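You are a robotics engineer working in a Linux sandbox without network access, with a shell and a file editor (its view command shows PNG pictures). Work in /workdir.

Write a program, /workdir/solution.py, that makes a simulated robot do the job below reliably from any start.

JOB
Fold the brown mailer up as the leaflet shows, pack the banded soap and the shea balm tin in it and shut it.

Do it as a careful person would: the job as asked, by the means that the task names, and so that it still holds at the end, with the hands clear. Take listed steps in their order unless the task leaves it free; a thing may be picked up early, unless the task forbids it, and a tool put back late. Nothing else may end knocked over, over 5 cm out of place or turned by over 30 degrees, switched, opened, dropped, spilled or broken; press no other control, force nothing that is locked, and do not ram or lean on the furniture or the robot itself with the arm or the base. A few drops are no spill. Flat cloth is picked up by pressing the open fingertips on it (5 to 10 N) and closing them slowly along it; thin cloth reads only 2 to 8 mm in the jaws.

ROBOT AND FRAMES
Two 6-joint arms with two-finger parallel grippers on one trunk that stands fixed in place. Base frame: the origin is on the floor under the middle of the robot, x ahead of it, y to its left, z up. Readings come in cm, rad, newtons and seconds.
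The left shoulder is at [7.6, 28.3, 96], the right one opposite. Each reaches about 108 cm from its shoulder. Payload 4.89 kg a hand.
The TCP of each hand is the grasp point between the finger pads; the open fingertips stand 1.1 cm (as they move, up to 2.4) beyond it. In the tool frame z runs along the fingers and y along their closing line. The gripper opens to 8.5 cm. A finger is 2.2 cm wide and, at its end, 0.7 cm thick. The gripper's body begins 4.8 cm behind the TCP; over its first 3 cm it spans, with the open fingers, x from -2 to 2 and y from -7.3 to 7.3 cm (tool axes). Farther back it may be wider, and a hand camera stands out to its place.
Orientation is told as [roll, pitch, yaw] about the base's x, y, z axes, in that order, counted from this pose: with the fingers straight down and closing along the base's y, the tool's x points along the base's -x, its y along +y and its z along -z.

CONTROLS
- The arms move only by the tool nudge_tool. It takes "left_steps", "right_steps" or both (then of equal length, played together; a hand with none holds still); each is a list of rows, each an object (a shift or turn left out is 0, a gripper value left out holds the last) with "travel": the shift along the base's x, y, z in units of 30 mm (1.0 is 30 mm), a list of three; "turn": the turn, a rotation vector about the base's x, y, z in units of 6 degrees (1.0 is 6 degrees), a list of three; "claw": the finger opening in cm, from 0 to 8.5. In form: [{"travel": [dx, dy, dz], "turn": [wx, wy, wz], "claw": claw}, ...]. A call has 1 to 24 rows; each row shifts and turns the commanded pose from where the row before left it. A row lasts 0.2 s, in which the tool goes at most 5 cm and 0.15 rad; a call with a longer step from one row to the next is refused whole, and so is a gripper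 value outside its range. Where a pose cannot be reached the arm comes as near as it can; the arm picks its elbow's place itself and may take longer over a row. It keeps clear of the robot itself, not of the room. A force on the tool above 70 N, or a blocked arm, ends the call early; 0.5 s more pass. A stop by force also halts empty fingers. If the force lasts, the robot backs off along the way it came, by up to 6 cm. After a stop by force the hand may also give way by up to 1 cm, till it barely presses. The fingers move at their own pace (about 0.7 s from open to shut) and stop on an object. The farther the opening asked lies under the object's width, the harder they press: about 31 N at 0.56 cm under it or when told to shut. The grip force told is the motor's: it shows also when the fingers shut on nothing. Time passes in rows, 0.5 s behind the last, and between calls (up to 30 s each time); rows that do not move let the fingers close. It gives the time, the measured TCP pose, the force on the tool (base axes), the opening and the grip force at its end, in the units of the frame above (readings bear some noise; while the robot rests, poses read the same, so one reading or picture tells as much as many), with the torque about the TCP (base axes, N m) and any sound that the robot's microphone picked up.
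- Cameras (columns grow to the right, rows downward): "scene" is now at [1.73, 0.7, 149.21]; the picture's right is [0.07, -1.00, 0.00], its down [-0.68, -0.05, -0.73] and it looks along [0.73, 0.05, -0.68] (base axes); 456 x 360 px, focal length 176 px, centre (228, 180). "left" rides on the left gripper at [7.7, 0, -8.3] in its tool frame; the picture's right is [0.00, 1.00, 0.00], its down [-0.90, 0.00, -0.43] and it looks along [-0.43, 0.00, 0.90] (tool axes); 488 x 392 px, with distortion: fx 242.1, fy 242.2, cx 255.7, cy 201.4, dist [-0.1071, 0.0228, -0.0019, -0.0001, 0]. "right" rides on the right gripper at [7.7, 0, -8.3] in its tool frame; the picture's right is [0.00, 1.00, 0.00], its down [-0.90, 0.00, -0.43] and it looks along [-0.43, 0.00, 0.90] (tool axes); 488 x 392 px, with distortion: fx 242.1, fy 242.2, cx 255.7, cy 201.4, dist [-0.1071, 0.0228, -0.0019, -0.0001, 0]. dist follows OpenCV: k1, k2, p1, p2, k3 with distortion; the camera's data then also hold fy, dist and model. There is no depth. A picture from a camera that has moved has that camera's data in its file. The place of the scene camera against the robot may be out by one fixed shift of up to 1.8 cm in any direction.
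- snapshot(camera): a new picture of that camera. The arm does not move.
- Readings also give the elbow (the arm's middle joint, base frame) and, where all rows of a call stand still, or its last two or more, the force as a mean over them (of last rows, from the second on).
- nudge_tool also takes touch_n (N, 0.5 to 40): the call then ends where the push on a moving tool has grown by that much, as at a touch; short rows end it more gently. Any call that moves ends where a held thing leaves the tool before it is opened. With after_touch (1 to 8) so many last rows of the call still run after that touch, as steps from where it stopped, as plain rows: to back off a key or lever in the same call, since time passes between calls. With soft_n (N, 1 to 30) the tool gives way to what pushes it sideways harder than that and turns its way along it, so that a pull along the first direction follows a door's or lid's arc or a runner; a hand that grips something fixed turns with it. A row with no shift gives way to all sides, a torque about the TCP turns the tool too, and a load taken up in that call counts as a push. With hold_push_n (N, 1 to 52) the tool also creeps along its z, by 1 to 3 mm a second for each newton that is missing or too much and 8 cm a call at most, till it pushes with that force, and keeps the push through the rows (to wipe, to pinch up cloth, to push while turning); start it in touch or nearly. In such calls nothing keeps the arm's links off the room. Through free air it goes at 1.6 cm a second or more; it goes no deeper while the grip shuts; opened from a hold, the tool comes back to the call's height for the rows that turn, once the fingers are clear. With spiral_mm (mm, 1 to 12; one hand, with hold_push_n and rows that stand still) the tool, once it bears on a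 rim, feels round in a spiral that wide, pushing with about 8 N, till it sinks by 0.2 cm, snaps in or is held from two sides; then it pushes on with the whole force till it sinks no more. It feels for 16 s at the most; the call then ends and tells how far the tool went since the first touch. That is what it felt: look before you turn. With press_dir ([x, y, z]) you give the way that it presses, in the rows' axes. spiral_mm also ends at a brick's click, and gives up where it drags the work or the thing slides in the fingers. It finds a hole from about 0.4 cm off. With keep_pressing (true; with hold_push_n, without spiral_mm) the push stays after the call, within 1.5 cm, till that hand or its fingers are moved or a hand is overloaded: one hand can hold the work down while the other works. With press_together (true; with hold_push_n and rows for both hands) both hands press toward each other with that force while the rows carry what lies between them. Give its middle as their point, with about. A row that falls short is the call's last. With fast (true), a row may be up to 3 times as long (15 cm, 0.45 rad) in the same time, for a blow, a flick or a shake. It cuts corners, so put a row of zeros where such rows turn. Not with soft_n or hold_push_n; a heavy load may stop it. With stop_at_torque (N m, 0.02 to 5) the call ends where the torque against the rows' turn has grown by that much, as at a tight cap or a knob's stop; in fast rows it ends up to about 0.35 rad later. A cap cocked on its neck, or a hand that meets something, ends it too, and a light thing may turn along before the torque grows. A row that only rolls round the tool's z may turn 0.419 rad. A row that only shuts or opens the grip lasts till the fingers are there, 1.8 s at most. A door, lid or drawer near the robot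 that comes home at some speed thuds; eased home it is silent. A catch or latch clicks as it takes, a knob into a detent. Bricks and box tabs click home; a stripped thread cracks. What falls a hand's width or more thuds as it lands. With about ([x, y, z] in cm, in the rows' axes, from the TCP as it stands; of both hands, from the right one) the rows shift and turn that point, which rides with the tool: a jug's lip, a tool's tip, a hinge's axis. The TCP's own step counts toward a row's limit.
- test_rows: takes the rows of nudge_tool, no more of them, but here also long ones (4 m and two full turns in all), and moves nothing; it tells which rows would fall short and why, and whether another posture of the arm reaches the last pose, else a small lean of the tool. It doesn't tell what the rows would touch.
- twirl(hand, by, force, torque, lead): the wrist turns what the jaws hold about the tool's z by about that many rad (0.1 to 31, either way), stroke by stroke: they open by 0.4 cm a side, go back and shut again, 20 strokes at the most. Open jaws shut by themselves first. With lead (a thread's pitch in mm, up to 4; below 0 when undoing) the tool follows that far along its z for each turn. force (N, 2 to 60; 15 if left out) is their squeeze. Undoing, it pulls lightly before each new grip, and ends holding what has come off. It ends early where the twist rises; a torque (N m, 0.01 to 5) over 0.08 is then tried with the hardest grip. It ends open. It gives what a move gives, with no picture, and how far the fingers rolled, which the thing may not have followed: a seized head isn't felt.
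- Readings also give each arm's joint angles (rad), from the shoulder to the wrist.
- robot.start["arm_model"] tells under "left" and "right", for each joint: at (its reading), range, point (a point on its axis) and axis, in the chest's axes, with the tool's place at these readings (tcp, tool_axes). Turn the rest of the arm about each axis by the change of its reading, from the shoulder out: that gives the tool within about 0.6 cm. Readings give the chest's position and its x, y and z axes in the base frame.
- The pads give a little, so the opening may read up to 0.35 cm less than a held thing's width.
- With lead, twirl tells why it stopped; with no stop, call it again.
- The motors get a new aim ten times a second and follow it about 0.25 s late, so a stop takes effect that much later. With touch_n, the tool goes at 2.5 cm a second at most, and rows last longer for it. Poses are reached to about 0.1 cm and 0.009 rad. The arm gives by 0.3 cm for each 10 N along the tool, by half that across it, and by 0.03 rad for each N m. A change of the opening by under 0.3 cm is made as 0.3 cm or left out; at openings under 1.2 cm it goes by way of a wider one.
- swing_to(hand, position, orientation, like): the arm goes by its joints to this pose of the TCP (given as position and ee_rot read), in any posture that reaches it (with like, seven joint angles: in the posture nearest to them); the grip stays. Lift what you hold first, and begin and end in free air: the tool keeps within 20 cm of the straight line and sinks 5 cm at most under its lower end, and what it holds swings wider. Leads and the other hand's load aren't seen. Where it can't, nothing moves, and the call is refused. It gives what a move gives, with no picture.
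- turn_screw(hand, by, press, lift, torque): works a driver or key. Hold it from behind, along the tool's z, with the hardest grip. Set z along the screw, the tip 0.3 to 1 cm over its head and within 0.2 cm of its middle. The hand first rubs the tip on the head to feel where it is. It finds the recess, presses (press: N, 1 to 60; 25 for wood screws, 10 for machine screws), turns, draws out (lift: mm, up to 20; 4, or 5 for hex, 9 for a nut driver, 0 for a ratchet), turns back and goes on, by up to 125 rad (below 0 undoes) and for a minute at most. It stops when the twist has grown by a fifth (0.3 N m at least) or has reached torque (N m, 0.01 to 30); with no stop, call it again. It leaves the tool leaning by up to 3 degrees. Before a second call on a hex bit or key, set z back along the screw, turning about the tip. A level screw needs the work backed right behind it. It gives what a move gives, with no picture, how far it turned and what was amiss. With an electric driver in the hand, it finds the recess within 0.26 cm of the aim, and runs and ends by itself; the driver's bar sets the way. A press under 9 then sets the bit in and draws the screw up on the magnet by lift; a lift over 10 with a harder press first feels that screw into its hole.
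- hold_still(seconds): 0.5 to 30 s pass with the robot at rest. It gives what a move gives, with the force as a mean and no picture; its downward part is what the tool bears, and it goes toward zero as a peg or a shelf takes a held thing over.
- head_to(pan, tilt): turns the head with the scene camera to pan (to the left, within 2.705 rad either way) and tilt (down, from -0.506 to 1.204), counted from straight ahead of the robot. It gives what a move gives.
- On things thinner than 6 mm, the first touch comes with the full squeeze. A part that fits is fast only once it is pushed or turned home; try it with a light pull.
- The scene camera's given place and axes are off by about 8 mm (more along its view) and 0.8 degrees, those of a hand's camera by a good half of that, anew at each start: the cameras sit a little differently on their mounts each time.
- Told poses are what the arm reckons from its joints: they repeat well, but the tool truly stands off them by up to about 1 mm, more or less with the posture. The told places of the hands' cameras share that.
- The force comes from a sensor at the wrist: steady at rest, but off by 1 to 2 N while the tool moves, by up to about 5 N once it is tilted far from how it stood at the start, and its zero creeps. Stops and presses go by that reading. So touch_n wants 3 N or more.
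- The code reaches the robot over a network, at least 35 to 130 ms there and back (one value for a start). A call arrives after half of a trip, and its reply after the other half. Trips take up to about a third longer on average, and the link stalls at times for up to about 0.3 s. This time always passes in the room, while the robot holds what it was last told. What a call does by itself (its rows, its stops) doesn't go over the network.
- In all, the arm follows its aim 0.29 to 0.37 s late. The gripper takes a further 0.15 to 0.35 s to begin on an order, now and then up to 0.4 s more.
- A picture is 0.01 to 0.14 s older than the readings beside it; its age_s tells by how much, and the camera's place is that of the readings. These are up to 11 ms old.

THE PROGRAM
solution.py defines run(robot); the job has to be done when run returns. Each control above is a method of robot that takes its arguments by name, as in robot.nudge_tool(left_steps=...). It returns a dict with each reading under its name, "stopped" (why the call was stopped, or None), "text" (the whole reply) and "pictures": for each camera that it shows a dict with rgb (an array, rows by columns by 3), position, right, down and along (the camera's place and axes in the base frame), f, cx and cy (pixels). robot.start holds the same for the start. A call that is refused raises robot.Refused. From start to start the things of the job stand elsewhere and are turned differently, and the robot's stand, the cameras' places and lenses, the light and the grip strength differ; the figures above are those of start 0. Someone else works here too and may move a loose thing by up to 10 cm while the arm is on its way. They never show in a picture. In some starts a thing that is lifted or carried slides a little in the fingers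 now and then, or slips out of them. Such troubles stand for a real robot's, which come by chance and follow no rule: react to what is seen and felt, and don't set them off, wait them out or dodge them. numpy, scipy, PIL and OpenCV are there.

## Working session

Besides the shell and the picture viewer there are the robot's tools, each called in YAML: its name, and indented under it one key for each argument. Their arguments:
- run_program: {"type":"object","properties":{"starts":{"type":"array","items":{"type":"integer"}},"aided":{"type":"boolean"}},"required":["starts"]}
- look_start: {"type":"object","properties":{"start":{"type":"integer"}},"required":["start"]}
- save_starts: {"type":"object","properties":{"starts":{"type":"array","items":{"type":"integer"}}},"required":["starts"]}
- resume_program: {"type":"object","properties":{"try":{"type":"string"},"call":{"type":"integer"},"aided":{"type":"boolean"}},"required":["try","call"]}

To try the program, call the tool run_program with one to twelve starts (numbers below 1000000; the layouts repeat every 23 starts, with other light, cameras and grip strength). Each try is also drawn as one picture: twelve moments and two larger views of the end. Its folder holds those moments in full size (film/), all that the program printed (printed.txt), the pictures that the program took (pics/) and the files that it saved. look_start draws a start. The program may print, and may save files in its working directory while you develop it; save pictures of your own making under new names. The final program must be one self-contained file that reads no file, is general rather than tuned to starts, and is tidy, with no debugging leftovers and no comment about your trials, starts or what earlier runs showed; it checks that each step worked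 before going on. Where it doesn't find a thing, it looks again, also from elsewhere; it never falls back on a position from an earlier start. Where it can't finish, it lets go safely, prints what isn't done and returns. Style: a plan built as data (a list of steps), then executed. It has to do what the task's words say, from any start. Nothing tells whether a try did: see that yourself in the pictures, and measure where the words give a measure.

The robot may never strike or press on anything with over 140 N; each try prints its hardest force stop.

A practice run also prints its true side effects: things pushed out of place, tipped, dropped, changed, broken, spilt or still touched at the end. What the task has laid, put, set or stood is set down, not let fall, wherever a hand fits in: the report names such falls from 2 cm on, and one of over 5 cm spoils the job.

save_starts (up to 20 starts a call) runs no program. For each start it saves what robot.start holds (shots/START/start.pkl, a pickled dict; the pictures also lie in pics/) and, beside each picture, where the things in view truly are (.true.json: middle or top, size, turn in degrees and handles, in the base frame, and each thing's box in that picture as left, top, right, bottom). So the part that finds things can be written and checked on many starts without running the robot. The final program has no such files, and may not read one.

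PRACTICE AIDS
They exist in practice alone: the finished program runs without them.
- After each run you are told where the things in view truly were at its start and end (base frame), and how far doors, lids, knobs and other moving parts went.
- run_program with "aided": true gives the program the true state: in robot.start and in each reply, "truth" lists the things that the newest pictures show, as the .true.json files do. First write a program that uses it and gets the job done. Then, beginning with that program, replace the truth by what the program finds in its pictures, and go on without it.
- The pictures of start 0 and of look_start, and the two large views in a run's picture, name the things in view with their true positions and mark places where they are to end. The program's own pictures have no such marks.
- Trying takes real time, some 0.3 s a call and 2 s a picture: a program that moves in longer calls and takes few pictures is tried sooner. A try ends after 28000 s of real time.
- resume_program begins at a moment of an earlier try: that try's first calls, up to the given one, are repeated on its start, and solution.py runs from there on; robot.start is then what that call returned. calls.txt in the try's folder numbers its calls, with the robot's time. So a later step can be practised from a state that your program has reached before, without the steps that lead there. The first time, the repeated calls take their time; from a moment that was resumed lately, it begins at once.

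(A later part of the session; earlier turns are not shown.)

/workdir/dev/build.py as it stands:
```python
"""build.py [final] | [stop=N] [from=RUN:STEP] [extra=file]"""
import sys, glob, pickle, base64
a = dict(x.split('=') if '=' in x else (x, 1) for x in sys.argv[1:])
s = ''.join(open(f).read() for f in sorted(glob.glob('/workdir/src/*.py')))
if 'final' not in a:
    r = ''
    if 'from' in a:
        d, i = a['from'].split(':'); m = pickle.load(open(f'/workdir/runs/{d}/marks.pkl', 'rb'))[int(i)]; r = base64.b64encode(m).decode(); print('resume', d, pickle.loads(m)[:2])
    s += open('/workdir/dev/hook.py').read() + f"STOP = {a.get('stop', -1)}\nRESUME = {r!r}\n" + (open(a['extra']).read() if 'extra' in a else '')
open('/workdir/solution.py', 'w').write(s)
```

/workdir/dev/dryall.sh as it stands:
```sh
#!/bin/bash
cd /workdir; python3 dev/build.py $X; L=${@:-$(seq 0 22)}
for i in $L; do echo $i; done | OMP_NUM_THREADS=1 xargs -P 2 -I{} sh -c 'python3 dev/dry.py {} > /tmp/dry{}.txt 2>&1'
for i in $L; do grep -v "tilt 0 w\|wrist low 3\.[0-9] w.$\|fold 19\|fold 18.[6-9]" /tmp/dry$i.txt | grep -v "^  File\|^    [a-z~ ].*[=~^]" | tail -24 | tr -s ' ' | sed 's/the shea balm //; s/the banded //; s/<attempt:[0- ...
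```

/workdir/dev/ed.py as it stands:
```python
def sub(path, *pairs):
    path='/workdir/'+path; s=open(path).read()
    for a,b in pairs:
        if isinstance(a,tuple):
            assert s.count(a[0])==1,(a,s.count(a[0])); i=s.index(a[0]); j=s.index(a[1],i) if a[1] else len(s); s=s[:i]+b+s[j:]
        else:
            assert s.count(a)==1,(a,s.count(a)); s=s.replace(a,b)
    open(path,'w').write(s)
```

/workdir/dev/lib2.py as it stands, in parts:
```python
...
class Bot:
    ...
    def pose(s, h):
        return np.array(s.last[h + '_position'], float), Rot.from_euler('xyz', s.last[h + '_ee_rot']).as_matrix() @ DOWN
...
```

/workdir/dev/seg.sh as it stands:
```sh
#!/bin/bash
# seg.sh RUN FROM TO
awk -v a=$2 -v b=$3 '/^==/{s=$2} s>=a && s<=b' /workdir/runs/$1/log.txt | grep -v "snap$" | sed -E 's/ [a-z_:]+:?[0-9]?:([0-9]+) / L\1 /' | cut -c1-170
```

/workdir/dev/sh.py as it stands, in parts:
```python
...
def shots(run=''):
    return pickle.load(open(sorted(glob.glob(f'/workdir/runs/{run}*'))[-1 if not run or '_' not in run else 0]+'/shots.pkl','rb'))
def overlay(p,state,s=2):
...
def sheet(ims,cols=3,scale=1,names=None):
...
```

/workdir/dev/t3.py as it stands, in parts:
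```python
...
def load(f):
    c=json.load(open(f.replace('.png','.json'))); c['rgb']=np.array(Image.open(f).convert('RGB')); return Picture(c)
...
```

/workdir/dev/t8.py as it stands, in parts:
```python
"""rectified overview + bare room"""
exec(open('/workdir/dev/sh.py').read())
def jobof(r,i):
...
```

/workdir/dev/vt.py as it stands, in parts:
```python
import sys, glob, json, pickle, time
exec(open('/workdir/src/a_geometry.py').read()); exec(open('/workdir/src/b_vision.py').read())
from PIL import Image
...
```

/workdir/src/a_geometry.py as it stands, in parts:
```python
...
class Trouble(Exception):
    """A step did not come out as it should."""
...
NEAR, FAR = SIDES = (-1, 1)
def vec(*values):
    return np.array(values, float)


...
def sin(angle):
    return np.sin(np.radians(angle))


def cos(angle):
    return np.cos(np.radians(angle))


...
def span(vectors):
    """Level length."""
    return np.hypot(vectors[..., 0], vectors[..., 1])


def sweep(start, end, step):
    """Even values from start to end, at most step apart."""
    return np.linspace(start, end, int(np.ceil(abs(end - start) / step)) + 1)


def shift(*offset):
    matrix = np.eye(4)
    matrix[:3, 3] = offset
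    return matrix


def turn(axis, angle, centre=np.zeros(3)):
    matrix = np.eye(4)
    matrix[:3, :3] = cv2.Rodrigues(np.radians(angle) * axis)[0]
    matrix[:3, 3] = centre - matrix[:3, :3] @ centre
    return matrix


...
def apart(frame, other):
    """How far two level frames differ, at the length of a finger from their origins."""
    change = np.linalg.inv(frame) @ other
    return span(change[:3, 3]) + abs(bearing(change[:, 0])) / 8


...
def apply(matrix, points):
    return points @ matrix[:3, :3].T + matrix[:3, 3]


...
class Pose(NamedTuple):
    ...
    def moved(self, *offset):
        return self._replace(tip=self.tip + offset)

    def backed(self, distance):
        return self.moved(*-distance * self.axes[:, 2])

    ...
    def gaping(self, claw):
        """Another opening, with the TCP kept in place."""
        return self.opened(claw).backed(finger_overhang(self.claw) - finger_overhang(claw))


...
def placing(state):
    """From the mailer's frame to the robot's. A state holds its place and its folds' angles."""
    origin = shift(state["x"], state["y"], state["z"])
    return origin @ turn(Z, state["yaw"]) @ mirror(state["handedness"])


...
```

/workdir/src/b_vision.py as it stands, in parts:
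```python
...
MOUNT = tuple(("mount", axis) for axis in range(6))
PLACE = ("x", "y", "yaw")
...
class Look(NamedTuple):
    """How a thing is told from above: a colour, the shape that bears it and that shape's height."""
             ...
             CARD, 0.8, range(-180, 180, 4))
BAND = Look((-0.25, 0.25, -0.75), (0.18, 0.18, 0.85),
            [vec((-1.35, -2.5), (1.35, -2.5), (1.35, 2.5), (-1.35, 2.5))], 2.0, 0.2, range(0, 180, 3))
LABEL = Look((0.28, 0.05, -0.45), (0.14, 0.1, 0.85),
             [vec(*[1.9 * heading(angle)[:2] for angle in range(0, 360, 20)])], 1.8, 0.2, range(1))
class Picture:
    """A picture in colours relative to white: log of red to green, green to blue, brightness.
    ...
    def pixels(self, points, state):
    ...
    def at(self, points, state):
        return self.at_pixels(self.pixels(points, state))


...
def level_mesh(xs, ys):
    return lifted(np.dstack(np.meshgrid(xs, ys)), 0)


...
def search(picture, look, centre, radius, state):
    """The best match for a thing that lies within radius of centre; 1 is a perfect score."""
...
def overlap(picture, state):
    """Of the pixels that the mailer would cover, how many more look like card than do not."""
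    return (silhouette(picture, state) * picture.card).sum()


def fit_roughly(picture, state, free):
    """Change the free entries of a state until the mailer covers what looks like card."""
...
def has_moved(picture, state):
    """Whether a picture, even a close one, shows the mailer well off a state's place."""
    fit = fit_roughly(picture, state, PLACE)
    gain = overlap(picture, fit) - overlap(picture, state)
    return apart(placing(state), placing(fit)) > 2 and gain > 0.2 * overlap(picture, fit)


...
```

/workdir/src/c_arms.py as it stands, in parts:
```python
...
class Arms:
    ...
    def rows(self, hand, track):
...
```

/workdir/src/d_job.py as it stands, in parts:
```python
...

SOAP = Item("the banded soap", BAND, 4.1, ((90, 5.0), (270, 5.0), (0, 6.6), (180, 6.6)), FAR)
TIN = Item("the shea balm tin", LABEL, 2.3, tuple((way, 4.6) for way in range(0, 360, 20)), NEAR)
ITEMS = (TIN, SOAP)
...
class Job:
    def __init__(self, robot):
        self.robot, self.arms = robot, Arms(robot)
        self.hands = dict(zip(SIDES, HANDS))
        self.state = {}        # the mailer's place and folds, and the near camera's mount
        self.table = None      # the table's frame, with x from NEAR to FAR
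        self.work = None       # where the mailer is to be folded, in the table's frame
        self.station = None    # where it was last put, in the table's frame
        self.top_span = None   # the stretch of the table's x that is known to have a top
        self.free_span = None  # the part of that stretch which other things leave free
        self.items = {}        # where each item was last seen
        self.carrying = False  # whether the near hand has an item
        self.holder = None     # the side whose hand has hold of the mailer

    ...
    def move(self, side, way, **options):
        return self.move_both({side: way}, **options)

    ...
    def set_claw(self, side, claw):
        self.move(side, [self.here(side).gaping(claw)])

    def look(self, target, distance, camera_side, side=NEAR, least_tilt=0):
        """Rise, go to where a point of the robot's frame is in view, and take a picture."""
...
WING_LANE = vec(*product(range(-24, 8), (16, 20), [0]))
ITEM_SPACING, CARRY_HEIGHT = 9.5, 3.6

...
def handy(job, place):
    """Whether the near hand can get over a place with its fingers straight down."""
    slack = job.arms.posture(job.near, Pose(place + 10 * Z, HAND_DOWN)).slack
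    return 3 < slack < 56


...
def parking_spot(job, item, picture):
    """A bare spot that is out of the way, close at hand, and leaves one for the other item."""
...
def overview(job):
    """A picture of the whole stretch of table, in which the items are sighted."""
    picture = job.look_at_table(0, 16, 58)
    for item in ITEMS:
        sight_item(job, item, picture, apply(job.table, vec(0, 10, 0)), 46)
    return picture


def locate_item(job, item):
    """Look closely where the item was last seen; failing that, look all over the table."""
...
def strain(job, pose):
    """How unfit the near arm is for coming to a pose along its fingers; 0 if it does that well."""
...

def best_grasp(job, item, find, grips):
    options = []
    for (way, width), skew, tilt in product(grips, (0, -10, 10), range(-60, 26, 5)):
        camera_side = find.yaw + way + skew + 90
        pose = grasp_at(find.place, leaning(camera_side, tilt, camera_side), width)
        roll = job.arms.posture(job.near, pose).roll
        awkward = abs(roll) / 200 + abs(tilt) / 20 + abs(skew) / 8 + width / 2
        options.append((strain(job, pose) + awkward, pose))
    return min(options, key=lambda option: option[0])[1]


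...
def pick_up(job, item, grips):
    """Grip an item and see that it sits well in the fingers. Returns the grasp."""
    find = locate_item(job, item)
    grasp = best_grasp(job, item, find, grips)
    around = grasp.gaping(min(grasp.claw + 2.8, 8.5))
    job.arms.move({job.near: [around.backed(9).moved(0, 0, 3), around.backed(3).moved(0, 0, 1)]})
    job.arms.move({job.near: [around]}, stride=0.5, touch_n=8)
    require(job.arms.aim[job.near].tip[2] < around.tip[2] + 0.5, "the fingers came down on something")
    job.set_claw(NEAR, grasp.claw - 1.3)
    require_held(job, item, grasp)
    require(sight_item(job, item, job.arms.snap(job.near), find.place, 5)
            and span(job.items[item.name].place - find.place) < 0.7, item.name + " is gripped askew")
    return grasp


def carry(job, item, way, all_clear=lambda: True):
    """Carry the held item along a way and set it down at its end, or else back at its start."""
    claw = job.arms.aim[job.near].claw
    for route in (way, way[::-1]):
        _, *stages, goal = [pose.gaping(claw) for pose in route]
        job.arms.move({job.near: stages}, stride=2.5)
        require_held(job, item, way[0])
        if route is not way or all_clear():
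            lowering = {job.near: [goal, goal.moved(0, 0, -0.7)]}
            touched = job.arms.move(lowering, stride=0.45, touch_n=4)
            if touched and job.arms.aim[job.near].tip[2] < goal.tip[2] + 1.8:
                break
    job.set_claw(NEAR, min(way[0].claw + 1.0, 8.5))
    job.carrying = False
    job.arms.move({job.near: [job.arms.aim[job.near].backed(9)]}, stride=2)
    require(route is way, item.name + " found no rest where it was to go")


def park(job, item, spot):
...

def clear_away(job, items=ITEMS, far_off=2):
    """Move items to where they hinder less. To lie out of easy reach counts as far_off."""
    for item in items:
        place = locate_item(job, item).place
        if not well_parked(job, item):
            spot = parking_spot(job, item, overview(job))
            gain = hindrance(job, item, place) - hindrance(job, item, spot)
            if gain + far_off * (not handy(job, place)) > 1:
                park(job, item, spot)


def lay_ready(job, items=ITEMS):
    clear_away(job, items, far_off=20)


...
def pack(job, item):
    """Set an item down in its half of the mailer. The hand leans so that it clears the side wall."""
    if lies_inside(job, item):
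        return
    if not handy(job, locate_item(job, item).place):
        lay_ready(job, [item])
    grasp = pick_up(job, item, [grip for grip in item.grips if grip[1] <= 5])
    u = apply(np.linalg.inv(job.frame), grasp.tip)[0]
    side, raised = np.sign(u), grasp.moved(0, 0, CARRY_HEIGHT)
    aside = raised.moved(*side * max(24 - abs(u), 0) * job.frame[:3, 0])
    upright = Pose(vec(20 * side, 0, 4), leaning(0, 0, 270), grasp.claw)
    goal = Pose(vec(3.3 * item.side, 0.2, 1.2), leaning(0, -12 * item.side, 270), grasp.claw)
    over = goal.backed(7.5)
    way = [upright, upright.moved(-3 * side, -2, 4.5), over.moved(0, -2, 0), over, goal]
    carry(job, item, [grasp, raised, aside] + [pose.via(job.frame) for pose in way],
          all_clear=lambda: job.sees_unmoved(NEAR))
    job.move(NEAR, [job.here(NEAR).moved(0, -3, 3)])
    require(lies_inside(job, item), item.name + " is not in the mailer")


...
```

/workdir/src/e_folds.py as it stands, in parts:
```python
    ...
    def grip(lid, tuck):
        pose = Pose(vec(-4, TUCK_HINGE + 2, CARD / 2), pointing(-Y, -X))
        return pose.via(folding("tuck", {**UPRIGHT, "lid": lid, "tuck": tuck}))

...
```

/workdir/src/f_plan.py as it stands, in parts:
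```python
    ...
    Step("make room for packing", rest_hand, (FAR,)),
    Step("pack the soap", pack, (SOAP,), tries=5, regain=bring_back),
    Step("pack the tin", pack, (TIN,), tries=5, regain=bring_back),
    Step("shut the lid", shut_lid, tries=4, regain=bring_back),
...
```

```bash
cd /workdir && cat > dev/t10.py <<'EOF'
exec(open('dev/sh.py').read())
ims=[];names=[]
for run in sorted(glob.glob('runs/05[014]_*'))+sorted(glob.glob('runs/04[57]_*')):
    S=pickle.load(open(run+'/shots.pkl','rb')); out=[]
    for i,s in enumerate(S):
        if s['who'][0].startswith('pick_up'):
            cast=None
            for s0 in S:
                if s0['near']: cast=Picture(s0['shot']).cast; break
            p=Picture(s['shot'],cast); cam=p.told[:3,3]
            c=[(np.linalg.norm(cam-s['truth'][n]['centre']),n,it) for n,it in (('banded soap',SOAP),('shea balm tin',TIN)) if n in s['truth']]
            if not c: continue
            _,n,it=min(c,key=lambda x:x[0]); t=vec(*s['truth'][n]['centre'][:2],s['state']['z'])
            f=search(p,it.look,t,5,s['state']); out.append('%s %.2f %.1f'%(n[-4:],f.score,span(f.place-t)))
            if (f.score<0.6 or span(f.place-t)>0.5) and len(ims)<6 and run not in names: ims.append(s['shot']['rgb'][::-1,::-1]); names.append(run)
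    print(run[5:],' | '.join(out))
sheet(ims,names=names,scale=0.8)
EOF
python3 dev/t10.py
```

```text
050_start12 soap 0.82 0.3
050_start13  tin 0.86 0.2 | soap 0.72 0.4 | soap 0.85 0.2 |  tin 0.87 0.0
050_start16  tin 0.87 0.0 | soap 0.85 0.0 |  tin 0.62 0.4 |  tin 0.82 0.0
050_start21  tin 0.86 0.0 | soap 0.79 0.0 | soap 0.77 0.0 |  tin 0.88 0.0
050_start4  tin 0.83 0.4 |  tin 0.83 0.4 |  tin 0.83 0.4 |  tin 0.84 0.4
051_start12 soap 0.83 0.2 | soap 0.78 0.3 |  tin 0.86 0.3
051_start13  tin 0.80 0.2 | soap 0.73 0.4
051_start16  tin 0.88 0.2 | soap 0.85 0.3 |  tin 0.07 2.0 |  tin 0.82 0.2
051_start21  tin 0.87 0.0 | soap 0.79 0.0
051_start4  tin 0.82 0.4 | soap 0.84 0.4 | soap 0.83 0.0 |  tin 0.88 0.2
054_start13  tin 0.82 0.2 | soap 0.77 0.4 |  tin 0.20 1.5 | soap 0.83 0.2 |  tin 0.88 0.2
054_start15  tin 0.80 0.4 | soap 0.82 0.0 | soap 0.72 0.2 |  tin 0.85 0.2
054_start2  tin 0.71 0.0 | soap 0.80 0.2 | soap 0.71 0.2 | soap 0.78 0.2 |  tin 0.88 0.3
054_start20  tin 0.63 0.0 | soap 0.66 0.4 | soap 0.48 0.2 | soap 0.48 0.2 | soap 0.49 0.2 | soap 0.47 0.2
054_start21  tin 0.86 0.0 | soap 0.79 0.0 | soap 0.76 0.0 |  tin 0.89 0.0
054_start3  tin 0.72 0.2 | soap 0.76 0.4 |  tin 0.51 0.6 |  tin 0.88 0.0
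045_start12 soap 0.86 0.2
045_start21  tin 0.91 0.0 | soap 0.88 0.6 | soap 0.88 0.2 | soap 0.88 0.0
045_start23  tin 0.90 0.2 | soap 0.86 0.2 | soap 0.86 0.3 |  tin 0.90 0.2
045_start4  tin 0.87 0.4 | soap 0.85 0.3
045_start7  tin 0.89 0.2 | soap 0.86 0.0 | soap 0.86 0.0
045_start9  tin 0.87 0.2 | soap 0.86 0.0 | soap 0.87 0.2 |  tin 0.91 0.0
047_start12 
047_start13 
047_start16 
047_start21 
047_start4 
047_start7 
```

View /workdir/v/a.png

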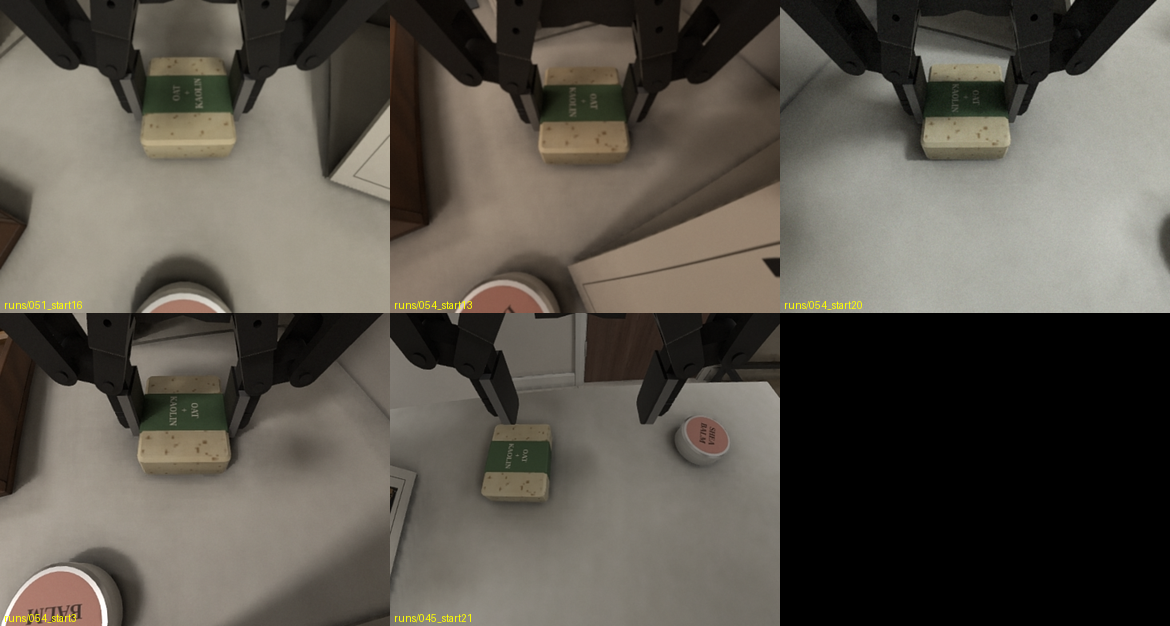

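```bash
cd /workdir && cat > dev/t11.py <<'EOF'
exec(open('dev/sh.py').read())
D=[]
for run in sorted(glob.glob('runs/05[014]_*'))+sorted(glob.glob('runs/04[57]_*')):
    S=pickle.load(open(run+'/shots.pkl','rb')); cast=None; rows={'soap':[],'tin':[]}
    for i,s in enumerate(S):
        if not s['near']: continue
        p=Picture(s['shot'],cast); cast=p.cast; w=' '.join(s['who'])
        if not any(k in w for k in ('pick_up','locate_item','overview','park','lies_inside')): continue
        for n,it in (('banded soap',SOAP),('shea balm tin',TIN)):
            if n not in s['truth']: continue
            t=s['truth'][n]; c=vec(*t['centre']); c[2]-=it.look.height/2
            g=level_mesh(sweep(-1,1,.1),sweep(-1.3,1.3,.1)); P=apply(shift(*c)@turn(Z,t['yaw']),g+it.look.height*Z); px=p.pixels(P,s['state'])
            if px.min()<25 or px[...,0].max()>463 or px[...,1].max()>367: continue
            col=np.median(p.at(P,s['state']).reshape(-1,3),axis=0); f=search(p,it.look,c,3,s['state'])
            rows[n.split()[-1]].append((f.score,*col)); D.append((run,s['n'],n,f.score,col,w))
    for k,r in rows.items():
        if r: r=np.array(r); r=r[r[:,0]>0.2]; print(run[5:].ljust(12),k.ljust(4),len(r),r.min(0),r.max(0))
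pickle.dump(D,open('/tmp/D.pkl','wb'))
for d in D:
    if d[3]<0.58: print(d[0][5:],d[1],d[2][-4:],round(d[3],2),d[4],d[5])
EOF
python3 dev/t11.py
```

```text
050_start12  soap 5 [ 0.76 -0.23  0.2  -0.87] [ 0.85 -0.2   0.25 -0.28]
050_start12  tin  5 [ 0.87  0.28  0.05 -0.48] [ 0.9   0.3   0.07 -0.28]
050_start13  soap 19 [ 0.72 -0.22  0.2  -0.8 ] [ 0.86 -0.17  0.24 -0.4 ]
050_start13  tin  17 [ 0.86  0.27  0.03 -0.78] [ 0.92  0.3   0.06 -0.31]
050_start16  soap 14 [ 0.75 -0.23  0.2  -0.97] [ 0.88 -0.18  0.25 -0.34]
050_start16  tin  13 [ 0.81  0.24  0.05 -0.72] [ 0.92  0.29  0.07 -0.29]
050_start21  soap 16 [ 0.64 -0.22  0.21 -1.07] [ 0.87 -0.16  0.28 -0.36]
050_start21  tin  17 [ 0.85  0.29  0.05 -0.71] [ 0.92  0.31  0.07 -0.27]
050_start4   soap 13 [ 0.8  -0.22  0.21 -0.42] [ 0.82 -0.18  0.22 -0.35]
050_start4   tin  17 [ 0.77  0.27  0.05 -0.39] [ 0.91  0.29  0.05 -0.22]
051_start12  soap 15 [ 0.77 -0.23  0.2  -1.02] [ 0.87 -0.19  0.26 -0.28]
051_start12  tin  17 [ 0.83  0.28  0.05 -0.8 ] [ 0.91  0.3   0.07 -0.28]
051_start13  soap 13 [ 0.74 -0.21  0.21 -0.66] [ 0.86 -0.18  0.25 -0.43]
051_start13  tin  14 [ 0.81  0.29  0.04 -0.93] [ 0.94  0.3   0.07 -0.31]
051_start16  soap 18 [ 0.75 -0.23  0.2  -0.99] [ 0.88 -0.18  0.26 -0.34]
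051_start16  tin  19 [ 0.81  0.24  0.04 -0.64] [ 0.94  0.29  0.07 -0.26]
051_start21  soap 12 [ 0.77 -0.23  0.22 -0.98] [ 0.88 -0.19  0.27 -0.37]
051_start21  tin  12 [ 0.87  0.29  0.05 -0.71] [ 0.92  0.31  0.07 -0.28]
051_start4   soap 17 [ 0.81 -0.24  0.2  -0.85] [ 0.86 -0.19  0.24 -0.34]
051_start4   tin  19 [ 0.24  0.   -0.01 -0.67] [ 0.92  0.29  0.06 -0.22]
054_start13  soap 23 [ 0.76 -0.24  0.19 -1.03] [ 0.87 -0.18  0.27 -0.43]
054_start13  tin  26 [ 0.78  0.29  0.04 -0.92] [ 0.93  0.31  0.07 -0.33]
054_start15  soap 17 [ 0.71 -0.22  0.2  -1.16] [ 0.88 -0.18  0.27 -0.4 ]
054_start15  tin  19 [ 0.8   0.26  0.04 -0.61] [ 0.93  0.29  0.06 -0.07]
054_start2   soap 23 [ 0.71 -0.23  0.19 -1.12] [ 0.88 -0.19  0.25 -0.39]
054_start2   tin  25 [ 0.71  0.24  0.04 -1.03] [ 0.95  0.3   0.07 -0.21]
054_start20  soap 29 [ 0.47 -0.24  0.2  -1.41] [ 0.89 -0.18  0.25 -0.35]
054_start20  tin  14 [ 0.63  0.23  0.03 -1.12] [ 0.93  0.28  0.06 -0.23]
054_start21  soap 19 [ 0.54 -0.23  0.17 -1.07] [ 0.88 -0.13  0.28 -0.36]
054_start21  tin  21 [ 0.84  0.29  0.05 -0.7 ] [ 0.92  0.31  0.08 -0.27]
054_start3   soap 17 [ 0.76 -0.24  0.2  -1.07] [ 0.89 -0.19  0.25 -0.39]
054_start3   tin  19 [ 0.72  0.28  0.04 -0.95] [ 0.93  0.3   0.06 -0.27]
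045_start12  soap 3 [ 0.86 -0.22  0.22 -0.74] [ 0.87 -0.22  0.25 -0.46]
045_start12  tin  3 [ 0.9   0.3   0.06 -0.49] [ 0.91  0.3   0.06 -0.47]
045_start21  soap 20 [ 0.68 -0.22  0.19 -0.77] [ 0.88 -0.17  0.27 -0.52]
045_start21  tin  22 [ 0.9   0.28  0.04 -0.5 ] [ 0.93  0.3   0.06 -0.27]
045_start23  soap 9 [ 0.73 -0.24  0.2  -0.82] [ 0.86 -0.19  0.25 -0.46]
045_start23  tin  9 [ 0.82  0.26  0.04 -0.57] [ 0.93  0.3   0.06 -0.15]
045_start4   soap 6 [ 0.78 -0.23  0.22 -0.61] [ 0.85 -0.22  0.25 -0.33]
045_start4   tin  3 [ 0.9   0.28  0.05 -0.25] [ 0.91  0.28  0.05 -0.21]
045_start7   soap 9 [ 0.51 -0.22  0.2  -0.67] [ 0.87 -0.16  0.24 -0.44]
045_start7   tin  3 [ 0.89  0.27  0.05 -0.7 ] [ 0.9   0.3   0.06 -0.24]
045_start9   soap 10 [ 0.52 -0.23  0.06 -1.73] [ 0.89  0.05  0.24 -0.41]
045_start9   tin  9 [ 0.84  0.27  0.04 -0.53] [ 0.95  0.3   0.06 -0.23]
051_start4 42  tin 0.24 [ 0.   -0.01 -0.67] park:1047 clear_away:1058 attempt:1560
054_start2 22 soap 0.01 [ 0.03  0.06 -2.16] pick_up:1011 park:1035 clear_away:1058
054_start2 238  tin 0.13 [ 0.01  0.01 -1.56] pick_up:1011 pack:1079 attempt:1572
054_start20 233 soap 0.48 [-0.22  0.25 -1.41] pick_up:1011 pack:1079 attempt:1572
054_start20 248 soap 0.48 [-0.22  0.25 -1.4 ] pick_up:1011 pack:1079 attempt:1572
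054_start20 263 soap 0.48 [-0.22  0.25 -1.41] pick_up:1011 pack:1079 attempt:1572
054_start20 278 soap 0.47 [-0.22  0.25 -1.4 ] pick_up:1011 pack:1079 attempt:1572
054_start21 217 soap 0.54 [-0.13  0.17 -0.9 ] look:740 refind_mailer:809 lies_inside:1067
045_start21 48 soap 0.0 [ 0.12  0.17 -0.67] look:657 locate_item:815 clear_away:892
045_start21 52 soap 0.0 [ 0.16  0.25 -0.77] look:657 locate_item:815 clear_away:892
045_start21 56 soap 0.0 [ 0.01  0.01 -0.32] look:657 locate_item:815 clear_away:892
045_start21 64 soap 0.0 [ 0.11  0.17 -0.65] look:657 locate_item:815 clear_away:892
045_start21 68 soap 0.0 [ 0.16  0.25 -0.76] look:657 locate_item:815 clear_away:892
045_start21 72 soap 0.0 [ 0.01  0.01 -0.31] look:657 locate_item:815 clear_away:892
045_start21 80 soap 0.0 [ 0.11  0.14 -0.61] look:657 locate_item:815 clear_away:892
045_start21 84 soap 0.0 [ 0.16  0.25 -0.76] look:657 locate_item:815 clear_away:892
045_start21 88 soap 0.0 [ 0.01  0.01 -0.33] look:657 locate_item:815 clear_away:892
045_start7 18 soap 0.51 [-0.16  0.2  -0.67] pick_up:864 clear_away:896 attempt:1305
045_start9 18 soap 0.52 [ 0.05  0.06 -1.73] pick_up:864 clear_away:896 attempt:1305
```

```bash
cd /workdir && python3 - <<'EOF'
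exec(open('dev/ed.py').read())
sub('src/b_vision.py', ('Look((-0.25, 0.25, -0.75), (0.18, 0.18, 0.85),','Look((-0.23, 0.25, -1.0), (0.17, 0.18, 1.25),'), ('Look((0.28, 0.05, -0.45), (0.14, 0.1, 0.85),','Look((0.28, 0.05, -0.6), (0.14, 0.1, 1.1),'))
EOF
cat > dev/t12.py <<'EOF'
exec(open('dev/sh.py').read())
for run in sorted(glob.glob('runs/05[14]_*'))+sorted(glob.glob('runs/045_*')):
    S=pickle.load(open(run+'/shots.pkl','rb')); cast=None; lo={'soap':1,'tin':1}; fp={'soap':0,'tin':0}; err={'soap':0,'tin':0}; k0=0
    for i,s in enumerate(S):
        if not s['near']: continue
        p=Picture(s['shot'],cast); cast=p.cast; w=' '.join(s['who'])
        if not any(k in w for k in ('pick_up','locate_item','overview','park','lies_inside')): continue
        for n,it in (('banded soap',SOAP),('shea balm tin',TIN)):
            if n not in s['truth']: continue
            k=n.split()[-1]
            t=s['truth'][n]; c=vec(*t['centre']); c[2]-=it.look.height/2
            px=p.pixels(c+2*Z,s['state'])
            if px.min()<50 or px[0]>440 or px[1]>340: continue
            f=search(p,it.look,c,3,s['state'])
            if f.score>.25: lo[k]=min(lo[k],f.score); err[k]=max(err[k],span(f.place-c))
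            if 'overview' in w and k0<4:
                k0+=1; q=Picture(s['shot'],cast); cv2.circle(q.colours,tuple(int(x) for x in px),22,(0,0,0),-1)
                fp[k]=max(fp[k],search(q,it.look,vec(*p.told[:2,3],74),46,s['state']).score)
    print(run[5:],{k:(round(lo[k],2),round(fp[k],2),round(float(err[k]),1)) for k in lo})
EOF
python3 dev/t12.py
cat > dev/t13.py <<'EOF'
exec(open('dev/sh.py').read())
from collections import defaultdict
R=defaultdict(list)
for run in sorted(glob.glob('runs/054_*'))[:4]:
    S=pickle.load(open(run+'/shots.pkl','rb')); casts={}
    for s in S:
        p=Picture(s['shot'],casts.get(s['near'])); casts[s['near']]=p.cast
        if not s['who'][0].startswith('sees_unmoved'): continue
        st={k:v for k,v in s['state'].items() if s['near'] or k not in MOUNT}
        key=s['who'][1].split(':')[0]+'<'+s['who'][2].split(':')[0]+str(s['near'])
        if 'shut' in key: st['lid']=50
        fit=fit_roughly(p,st,PLACE)
        R[key].append('%.1f/%.2f:'%(apart(placing(st),placing(fit)),1-overlap(p,st)/overlap(p,fit))+''.join(str(int(has_moved(p,{**st,'x':st['x']+6*cos(a),'y':st['y']+6*sin(a)}))) for a in range(0,360,60)))
for k,v in R.items(): print(k,*v)
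EOF
python3 dev/t13.py
```

```text
051_start12 {'soap': (0.76, 0.0, 0.6), 'tin': (0.86, 0.06, 0.3)}
051_start13 {'soap': (0.75, 0.0, 0.6), 'tin': (0.84, 0.29, 0.4)}
051_start16 {'soap': (0.75, 0.0, 0.6), 'tin': (0.8, 0.28, 0.3)}
051_start21 {'soap': (0.76, 0.0, 0.4), 'tin': (0.87, 0.16, 0.3)}
051_start4 {'soap': (0.8, 0.01, 0.4), 'tin': (0.79, 0.29, 0.6)}
054_start13 {'soap': (0.76, 0.0, 0.6), 'tin': (0.77, 0.28, 0.4)}
054_start15 {'soap': (0.75, 0.0, 0.6), 'tin': (0.79, 0.33, 0.6)}
054_start2 {'soap': (0.75, 0.01, 1.0), 'tin': (0.79, 0.29, 0.6)}
054_start20 {'soap': (0.7, 0.01, 1.9), 'tin': (0.84, 0.34, 0.3)}
054_start21 {'soap': (0.62, 0.0, 1.4), 'tin': (0.84, 0.11, 0.3)}
054_start3 {'soap': (0.78, 0.0, 0.4), 'tin': (0.81, 0.3, 0.3)}
045_start12 {'soap': (0.85, 0, 0.3), 'tin': (0.9, 0, 0.2)}
045_start21 {'soap': (0.71, 0, 0.6), 'tin': (0.89, 0, 0.2)}
045_start23 {'soap': (0.73, 0, 0.3), 'tin': (0.82, 0, 0.3)}
045_start4 {'soap': (0.77, 0, 0.3), 'tin': (0.89, 0, 0.2)}
045_start7 {'soap': (0.53, 0, 0.8), 'tin': (0.89, 0, 0.2)}
045_start9 {'soap': (0.54, 0, 2.5), 'tin': (0.84, 0, 0.2)}
raise_back_wall<attemptTrue 0.0/0.00:111111 0.4/0.01:111111 0.0/0.00:111011 0.0/0.00:111111
pinch<hold_front_wallFalse 0.9/0.06:111100 1.0/0.08:111100 2.3/0.02:110111 0.9/0.06:111100
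pinch<hold_side_wallTrue 0.2/0.00:111111 0.2/0.03:111111 0.4/0.03:111111 0.3/0.01:111111
pinch<hold_side_wallFalse 0.5/0.05:111111 0.2/0.03:111111 0.3/0.01:111111 0.5/0.02:111111
carry<packTrue 0.3/0.00:111111 0.0/0.00:111111 0.2/0.00:111111 0.0/0.00:111111 0.0/0.00:111111 0.0/0.00:111111
shut_lid<attemptTrue 0.4/0.03:111111 0.4/0.02:111111 0.4/0.03:111111
```

```bash
cd /workdir && grep -B2 "carry.*LEFT-TOOL" runs/0[45]*/log.txt | grep -v snap | cut -c6-170; echo; for r in 054_start13 054_start2; do grep -A1 -E "^(21[7-9]|23[6-8]) " runs/$r/calls.txt | tr '\n' ';'; echo; done; for r in runs/054*; do echo $r; awk '/^==/{s=$2} s==28||s==29' $r/log.txt | grep "carry" | grep -v snap | grep -E "(soap|tin)\(" | cut -d' ' -f3- | cut -c1-100 | tr '\n' '|'; echo; done
```

```text
045_start7/log.txt-#32 pick_u:867 N(32.3 9.5 1.8) w7.84
045_start7/log.txt-#33 pick_u:868 N(32.9 9.5 1.2) w4.99
045_start7/log.txt:#34 carry_:880 N(24.3 13.5 3.9) w3.75 soap(29.5 10.7 1.0 y7 t0) LEFT-TOOL

048_start7/log.txt-#23 carry::953 N(-15.5 25.3 3.6) w4.31 tin(-15.8 24.2 0.9 y81 t0)
048_start7/log.txt:#24 carry::953 N(-15.5 25.8 3.5) w3.29 LEFT-TOOL

054_start13/log.txt-#236 pick_u:1009 N(-44.9 14.1 0.4) w5.00
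054_start13/log.txt:#238 carry::1021 N(-18.2 -1.2 6.5) w3.71 soap(-23.2 1.9 1.1 y102 t0) LEFT-TOOL

054_start2/log.txt-#217 pick_u:1009 N(-37.4 12.6 0.5) w4.99
054_start2/log.txt:#219 carry::1021 N(-16.9 -2.0 8.3) w3.72 soap(-19.5 -0.5 1.0 y89 t0) LEFT-TOOL

217 528.5 s nudge_tool;218 532.5 s nudge_tool;219 537.1 s hold_still;220 539.0 s nudge_tool;--;236 569.0 s nudge_tool;237 569.1 s snapshot;238 573.0 s nudge_tool;239 576.0 s nudge_tool;
217 521.4 s nudge_tool;218 521.5 s snapshot;219 525.1 s nudge_tool;220 527.6 s nudge_tool;--;236 553.4 s nudge_tool;237 555.5 s nudge_tool;238 555.6 s snapshot;239 559.9 s nudge_tool;
runs/054_start13
N(-18.2 -1.2 6.5) w3.71 soap(-23.2 1.9 1.1 y102 t0) LEFT-TOOL|N(1.7 0.2 8.5) w5.00 soap(1.6 0.3 9.1 y91 t12)|N(3.2 0.3 1.3) w5.00 soap(3.2 0.4 1.9 y91 t12) touch|N(3.2 0.3 1.5) w6.05 soap(3.3 0.3 1.4 y90 t0)|N(-1.8 0.3 8.5) w4.59 tin(-1.7 0.3 9.0 y148 t12)|N(-3.4 0.2 1.2) w4.59 tin(-3.3 0.3 1.7 y148 t12) touch|N(-3.4 0.2 1.4) w5.58 tin(-3.3 0.2 1.3 y149 t0)|
runs/054_start15
N(1.8 0.1 8.6) w5.01 soap(1.7 0.0 9.0 y89 t12)|N(3.3 0.1 1.3) w5.01 soap(3.2 -0.1 1.8 y89 t12) touch|N(3.3 0.1 1.5) w5.99 soap(3.2 -0.1 1.3 y89 t0)|N(-1.7 0.1 8.5) w4.56 tin(-1.7 -0.1 9.0 y69 t12)|N(-3.3 0.3 1.2) w4.56 tin(-3.3 0.1 1.6 y69 t12) touch|N(-3.3 0.3 1.4) w5.60 soap(3.7 -0.1 1.3 y88 t0) tin(-3.3 0.0 1.2 y69 t0)|
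runs/054_start2
N(-16.9 -2.0 8.3) w3.72 soap(-19.5 -0.5 1.0 y89 t0) LEFT-TOOL|N(1.7 0.1 8.5) w4.99 soap(1.6 0.1 9.0 y90 t12)|N(3.2 0.1 1.3) w4.99 soap(3.1 0.1 1.8 y90 t12) touch|N(3.2 0.1 1.5) w6.01 soap(3.1 0.1 1.3 y91 t0)|N(-1.8 0.2 8.6) w4.55 tin(-1.7 0.1 9.0 y67 t12)|N(-3.3 0.3 1.2) w4.55 tin(-3.2 0.1 1.6 y67 t12) touch|N(-3.3 0.3 1.4) w5.61 soap(3.7 0.1 1.3 y89 t0) tin(-3.2 0.2 1.2 y66 t0)|
runs/054_start20

runs/054_start21
N(-17.1 -1.9 8.5) w5.00 soap(-17.1 -2.0 9.0 y89 t0)|N(1.7 0.3 8.6) w5.00 soap(1.5 0.2 9.0 y89 t12)|N(3.2 0.3 1.3) w5.00 soap(3.0 0.3 1.8 y89 t12) touch|N(3.1 0.3 1.5) w6.00 soap(3.0 0.3 1.3 y89 t0)|N(-6.2 -1.8 8.5) w4.60 tin(-6.1 -1.8 9.0 y162 t8)|N(-1.8 0.2 8.5) w4.60 tin(-1.6 0.3 9.0 y162 t12)|N(-3.3 0.2 1.2) w4.60 tin(-3.2 0.2 1.6 y162 t12) touch|N(-3.3 0.2 1.3) w5.68 soap(3.7 0.2 1.3 y91 t0) tin(-3.5 0.3 1.2 y162 t0)|
runs/054_start3
N(-5.3 -1.9 8.7) w5.04 soap(-5.4 -1.9 9.1 y90 t8)|N(1.7 0.2 8.7) w5.04 soap(1.6 0.2 9.1 y90 t12)|N(3.3 0.3 1.4) w5.04 soap(3.2 0.3 1.8 y90 t12) touch|N(3.2 0.3 1.6) w6.05 soap(3.2 0.2 1.3 y89 t0)|N(-1.7 0.2 8.5) w4.51 tin(-1.6 0.1 9.0 y98 t12)|N(-3.3 0.2 1.1) w4.51 tin(-3.2 0.1 1.6 y98 t12) touch|N(-3.3 0.2 1.3) w5.63 soap(3.8 0.3 1.3 y89 t0) tin(-3.2 0.1 1.2 y98 t0)|
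```

```bash
cd /workdir && python3 - <<'EOF'
exec(open('dev/ed.py').read())
sub('src/d_job.py',
 ('''        self.carrying = False  # whether''', '''        self.snags = []        # grasps on the way to which the fingers came down on something
        self.carrying = False  # whether'''),
 ('''def best_grasp(job, item, find, grips):
''', '''def best_grasp(job, find, grips):
'''),
 ('''        options.append((strain(job, pose) + awkward, pose))
''', '''        snags = sum(span(snag.tip - pose.tip) < 2 and abs(snag.axes[:, 1] @ pose.axes[:, 1]) > 0.6
                    for snag in job.snags)
        options.append((strain(job, pose) + awkward + 4 * snags, pose))
'''),
 (('    grasp = best_grasp(job, item, find, grips)\n', '    job.set_claw(NEAR, grasp.claw - 1.3)'), '''    grasp = best_grasp(job, find, grips)
    around = grasp.gaping(min(grasp.claw + 2.8, 8.5))
    job.arms.move({job.near: [around.backed(9).moved(0, 0, 3), around.backed(4).moved(0, 0, 1.3)]})
    job.arms.move({job.near: [around]}, stride=0.5, touch_n=8)
    if job.arms.aim[job.near].tip[2] > around.tip[2] + 0.5:
        job.snags.append(grasp)
        raise Trouble("the fingers came down on something")
'''),
 ('goal.tip[2] + 1.8:', 'goal.tip[2] + 2.4:'),
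 ('''    if not handy(job, locate_item(job, item).place):
        lay_ready(job, [item])
    grasp = pick_up(job, item, [grip for grip in item.grips if grip[1] <= 5])
''', '''    find = locate_item(job, item)
    if not handy(job, find.place) or best_grasp(job, find, item.grips).claw > PACKING_GRIP:
        park(job, item, parking_spot(job, item, overview(job)))
    grasp = pick_up(job, item, [grip for grip in item.grips if grip[1] <= PACKING_GRIP])
'''),
 ('ITEM_SPACING, CARRY_HEIGHT = 9.5, 3.6', 'ITEM_SPACING, CARRY_HEIGHT, PACKING_GRIP = 9.5, 3.6, 5.0'),
 ('def clear_away(job, items=ITEMS, far_off=2):', 'def clear_away(job, far_off=2):'),
 ('    for item in items:\n', '    for item in ITEMS:\n'),
 ('''def lay_ready(job, items=ITEMS):
    clear_away(job, items, far_off=20)
''', '''def lay_ready(job):
    clear_away(job, far_off=20)
'''))
sub('src/f_plan.py', ('(SOAP,), tries=5', '(SOAP,), tries=6'), ('(TIN,), tries=5', '(TIN,), tries=6'))
EOF
dev/dryall.sh 0 2 4 12 13 20 21 2>&1 | cut -c1-200; for r in runs/054*; do echo $r $(awk '/^==/{s=$2} s==3' $r/log.txt | grep -c "snap") $(grep -A1 "roll the near" $r/log.txt | tail -1 | grep -o "OFF.*") $(grep -A1 "roll the far" $r/log.txt | tail -1 | grep -o "OFF.*"); done; dev/seg.sh 054_start13 3 3 | head -12
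```

```text
dry 0 left 255 calls 480 s shoulders [-42. -56.] [ 39. -78.]|
dry 2 left 268 calls 523 s shoulders [-43. -62.] [ 39. -84.]|
 guard left #256 6 [-1. 7. 21.] slack -2|dry 4 left 268 calls 521 s shoulders [-46. -64.] [ 36. -86.]|
#73 press_on:1201<press_on_base:1297: left wrist low 2.5 w1|#81 press_on:1201<press_on_base:1297: left wrist low 2.5 w1|dry 12 right 255 calls 499 s shoulders [ 53. -71.] [-23. -36.]|
dry 13 left 275 calls 543 s shoulders [-44. -57.] [ 37. -79.]|
dry 20 left 276 calls 554 s shoulders [-38. -58.] [ 43. -81.]|
 guard right #89 4 [-9. 8. 11.] slack 64| guard right #89 6 [-9. 7. 11.] slack 64| guard right #89 6 [-9. 6. 12.] slack 64| guard right #90 6 [-9. 6. 12.] slack 64| guard right #90 6 [-9. 7. 11.] slac
runs/054_start13 6 OFF(-0.1 -0.1 y-1 t6) F=86 ro=3 OFF(0.0 0.1 y-1 t6)
runs/054_start15 3 OFF(-0.1 -0.1 y0 t6) F=85 ro=3 OFF(-0.2 -0.2 y-0 t6)
runs/054_start2 5 OFF(-0.0 -0.4 y-0 t5) F=87 ro=2 OFF(-0.0 -0.3 y-0 t6)
runs/054_start20 5 OFF(-0.1 -0.1 y-0 t6) F=85 ro=3 OFF(0.0 0.0 y0 t6)
runs/054_start21 6 OFF(0.0 -0.0 y-1 t6) F=85 lo=3 OFF(-0.1 -0.0 y-1 t6)
runs/054_start3 5 OFF(-0.1 -0.0 y1 t6) F=85 ro=3 OFF(-0.1 -0.2 y-0 t5)
== 3 slide the mailer to the table's edge (call 56)
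#57 L738 N(-0.1 2.6 36.4)
#59 L1176 N(-14.8 6.6 0.8)
#60 L1177 N(-14.8 6.6 0.1) touch
#61 L1179 N(-10.3 5.9 0.1) n[-3 1 3] OFF(4.0 -0.1 y-1 t0)
#62 L1181 N(-10.7 5.9 6.3)
#63 L738 N(-0.1 2.6 36.3)
#65 L1176 N(14.7 6.8 0.8) OFF(-0.0 0.1 y-1 t0)
#66 L1177 N(14.7 6.8 -0.0) touch
#67 L1179 N(13.2 -1.0 -0.0) OFF(-2.2 -2.9 y-17 t0)
#68 L1179 N(12.2 -3.9 0.0) n[0 3 3] OFF(-3.4 -4.0 y-24 t0)
#69 L1181 N(12.4 -3.6 6.2)
```

```bash
cd /workdir && python3 dev/build.py && cp -r src bak/src_055
```

```text
(no output)
```

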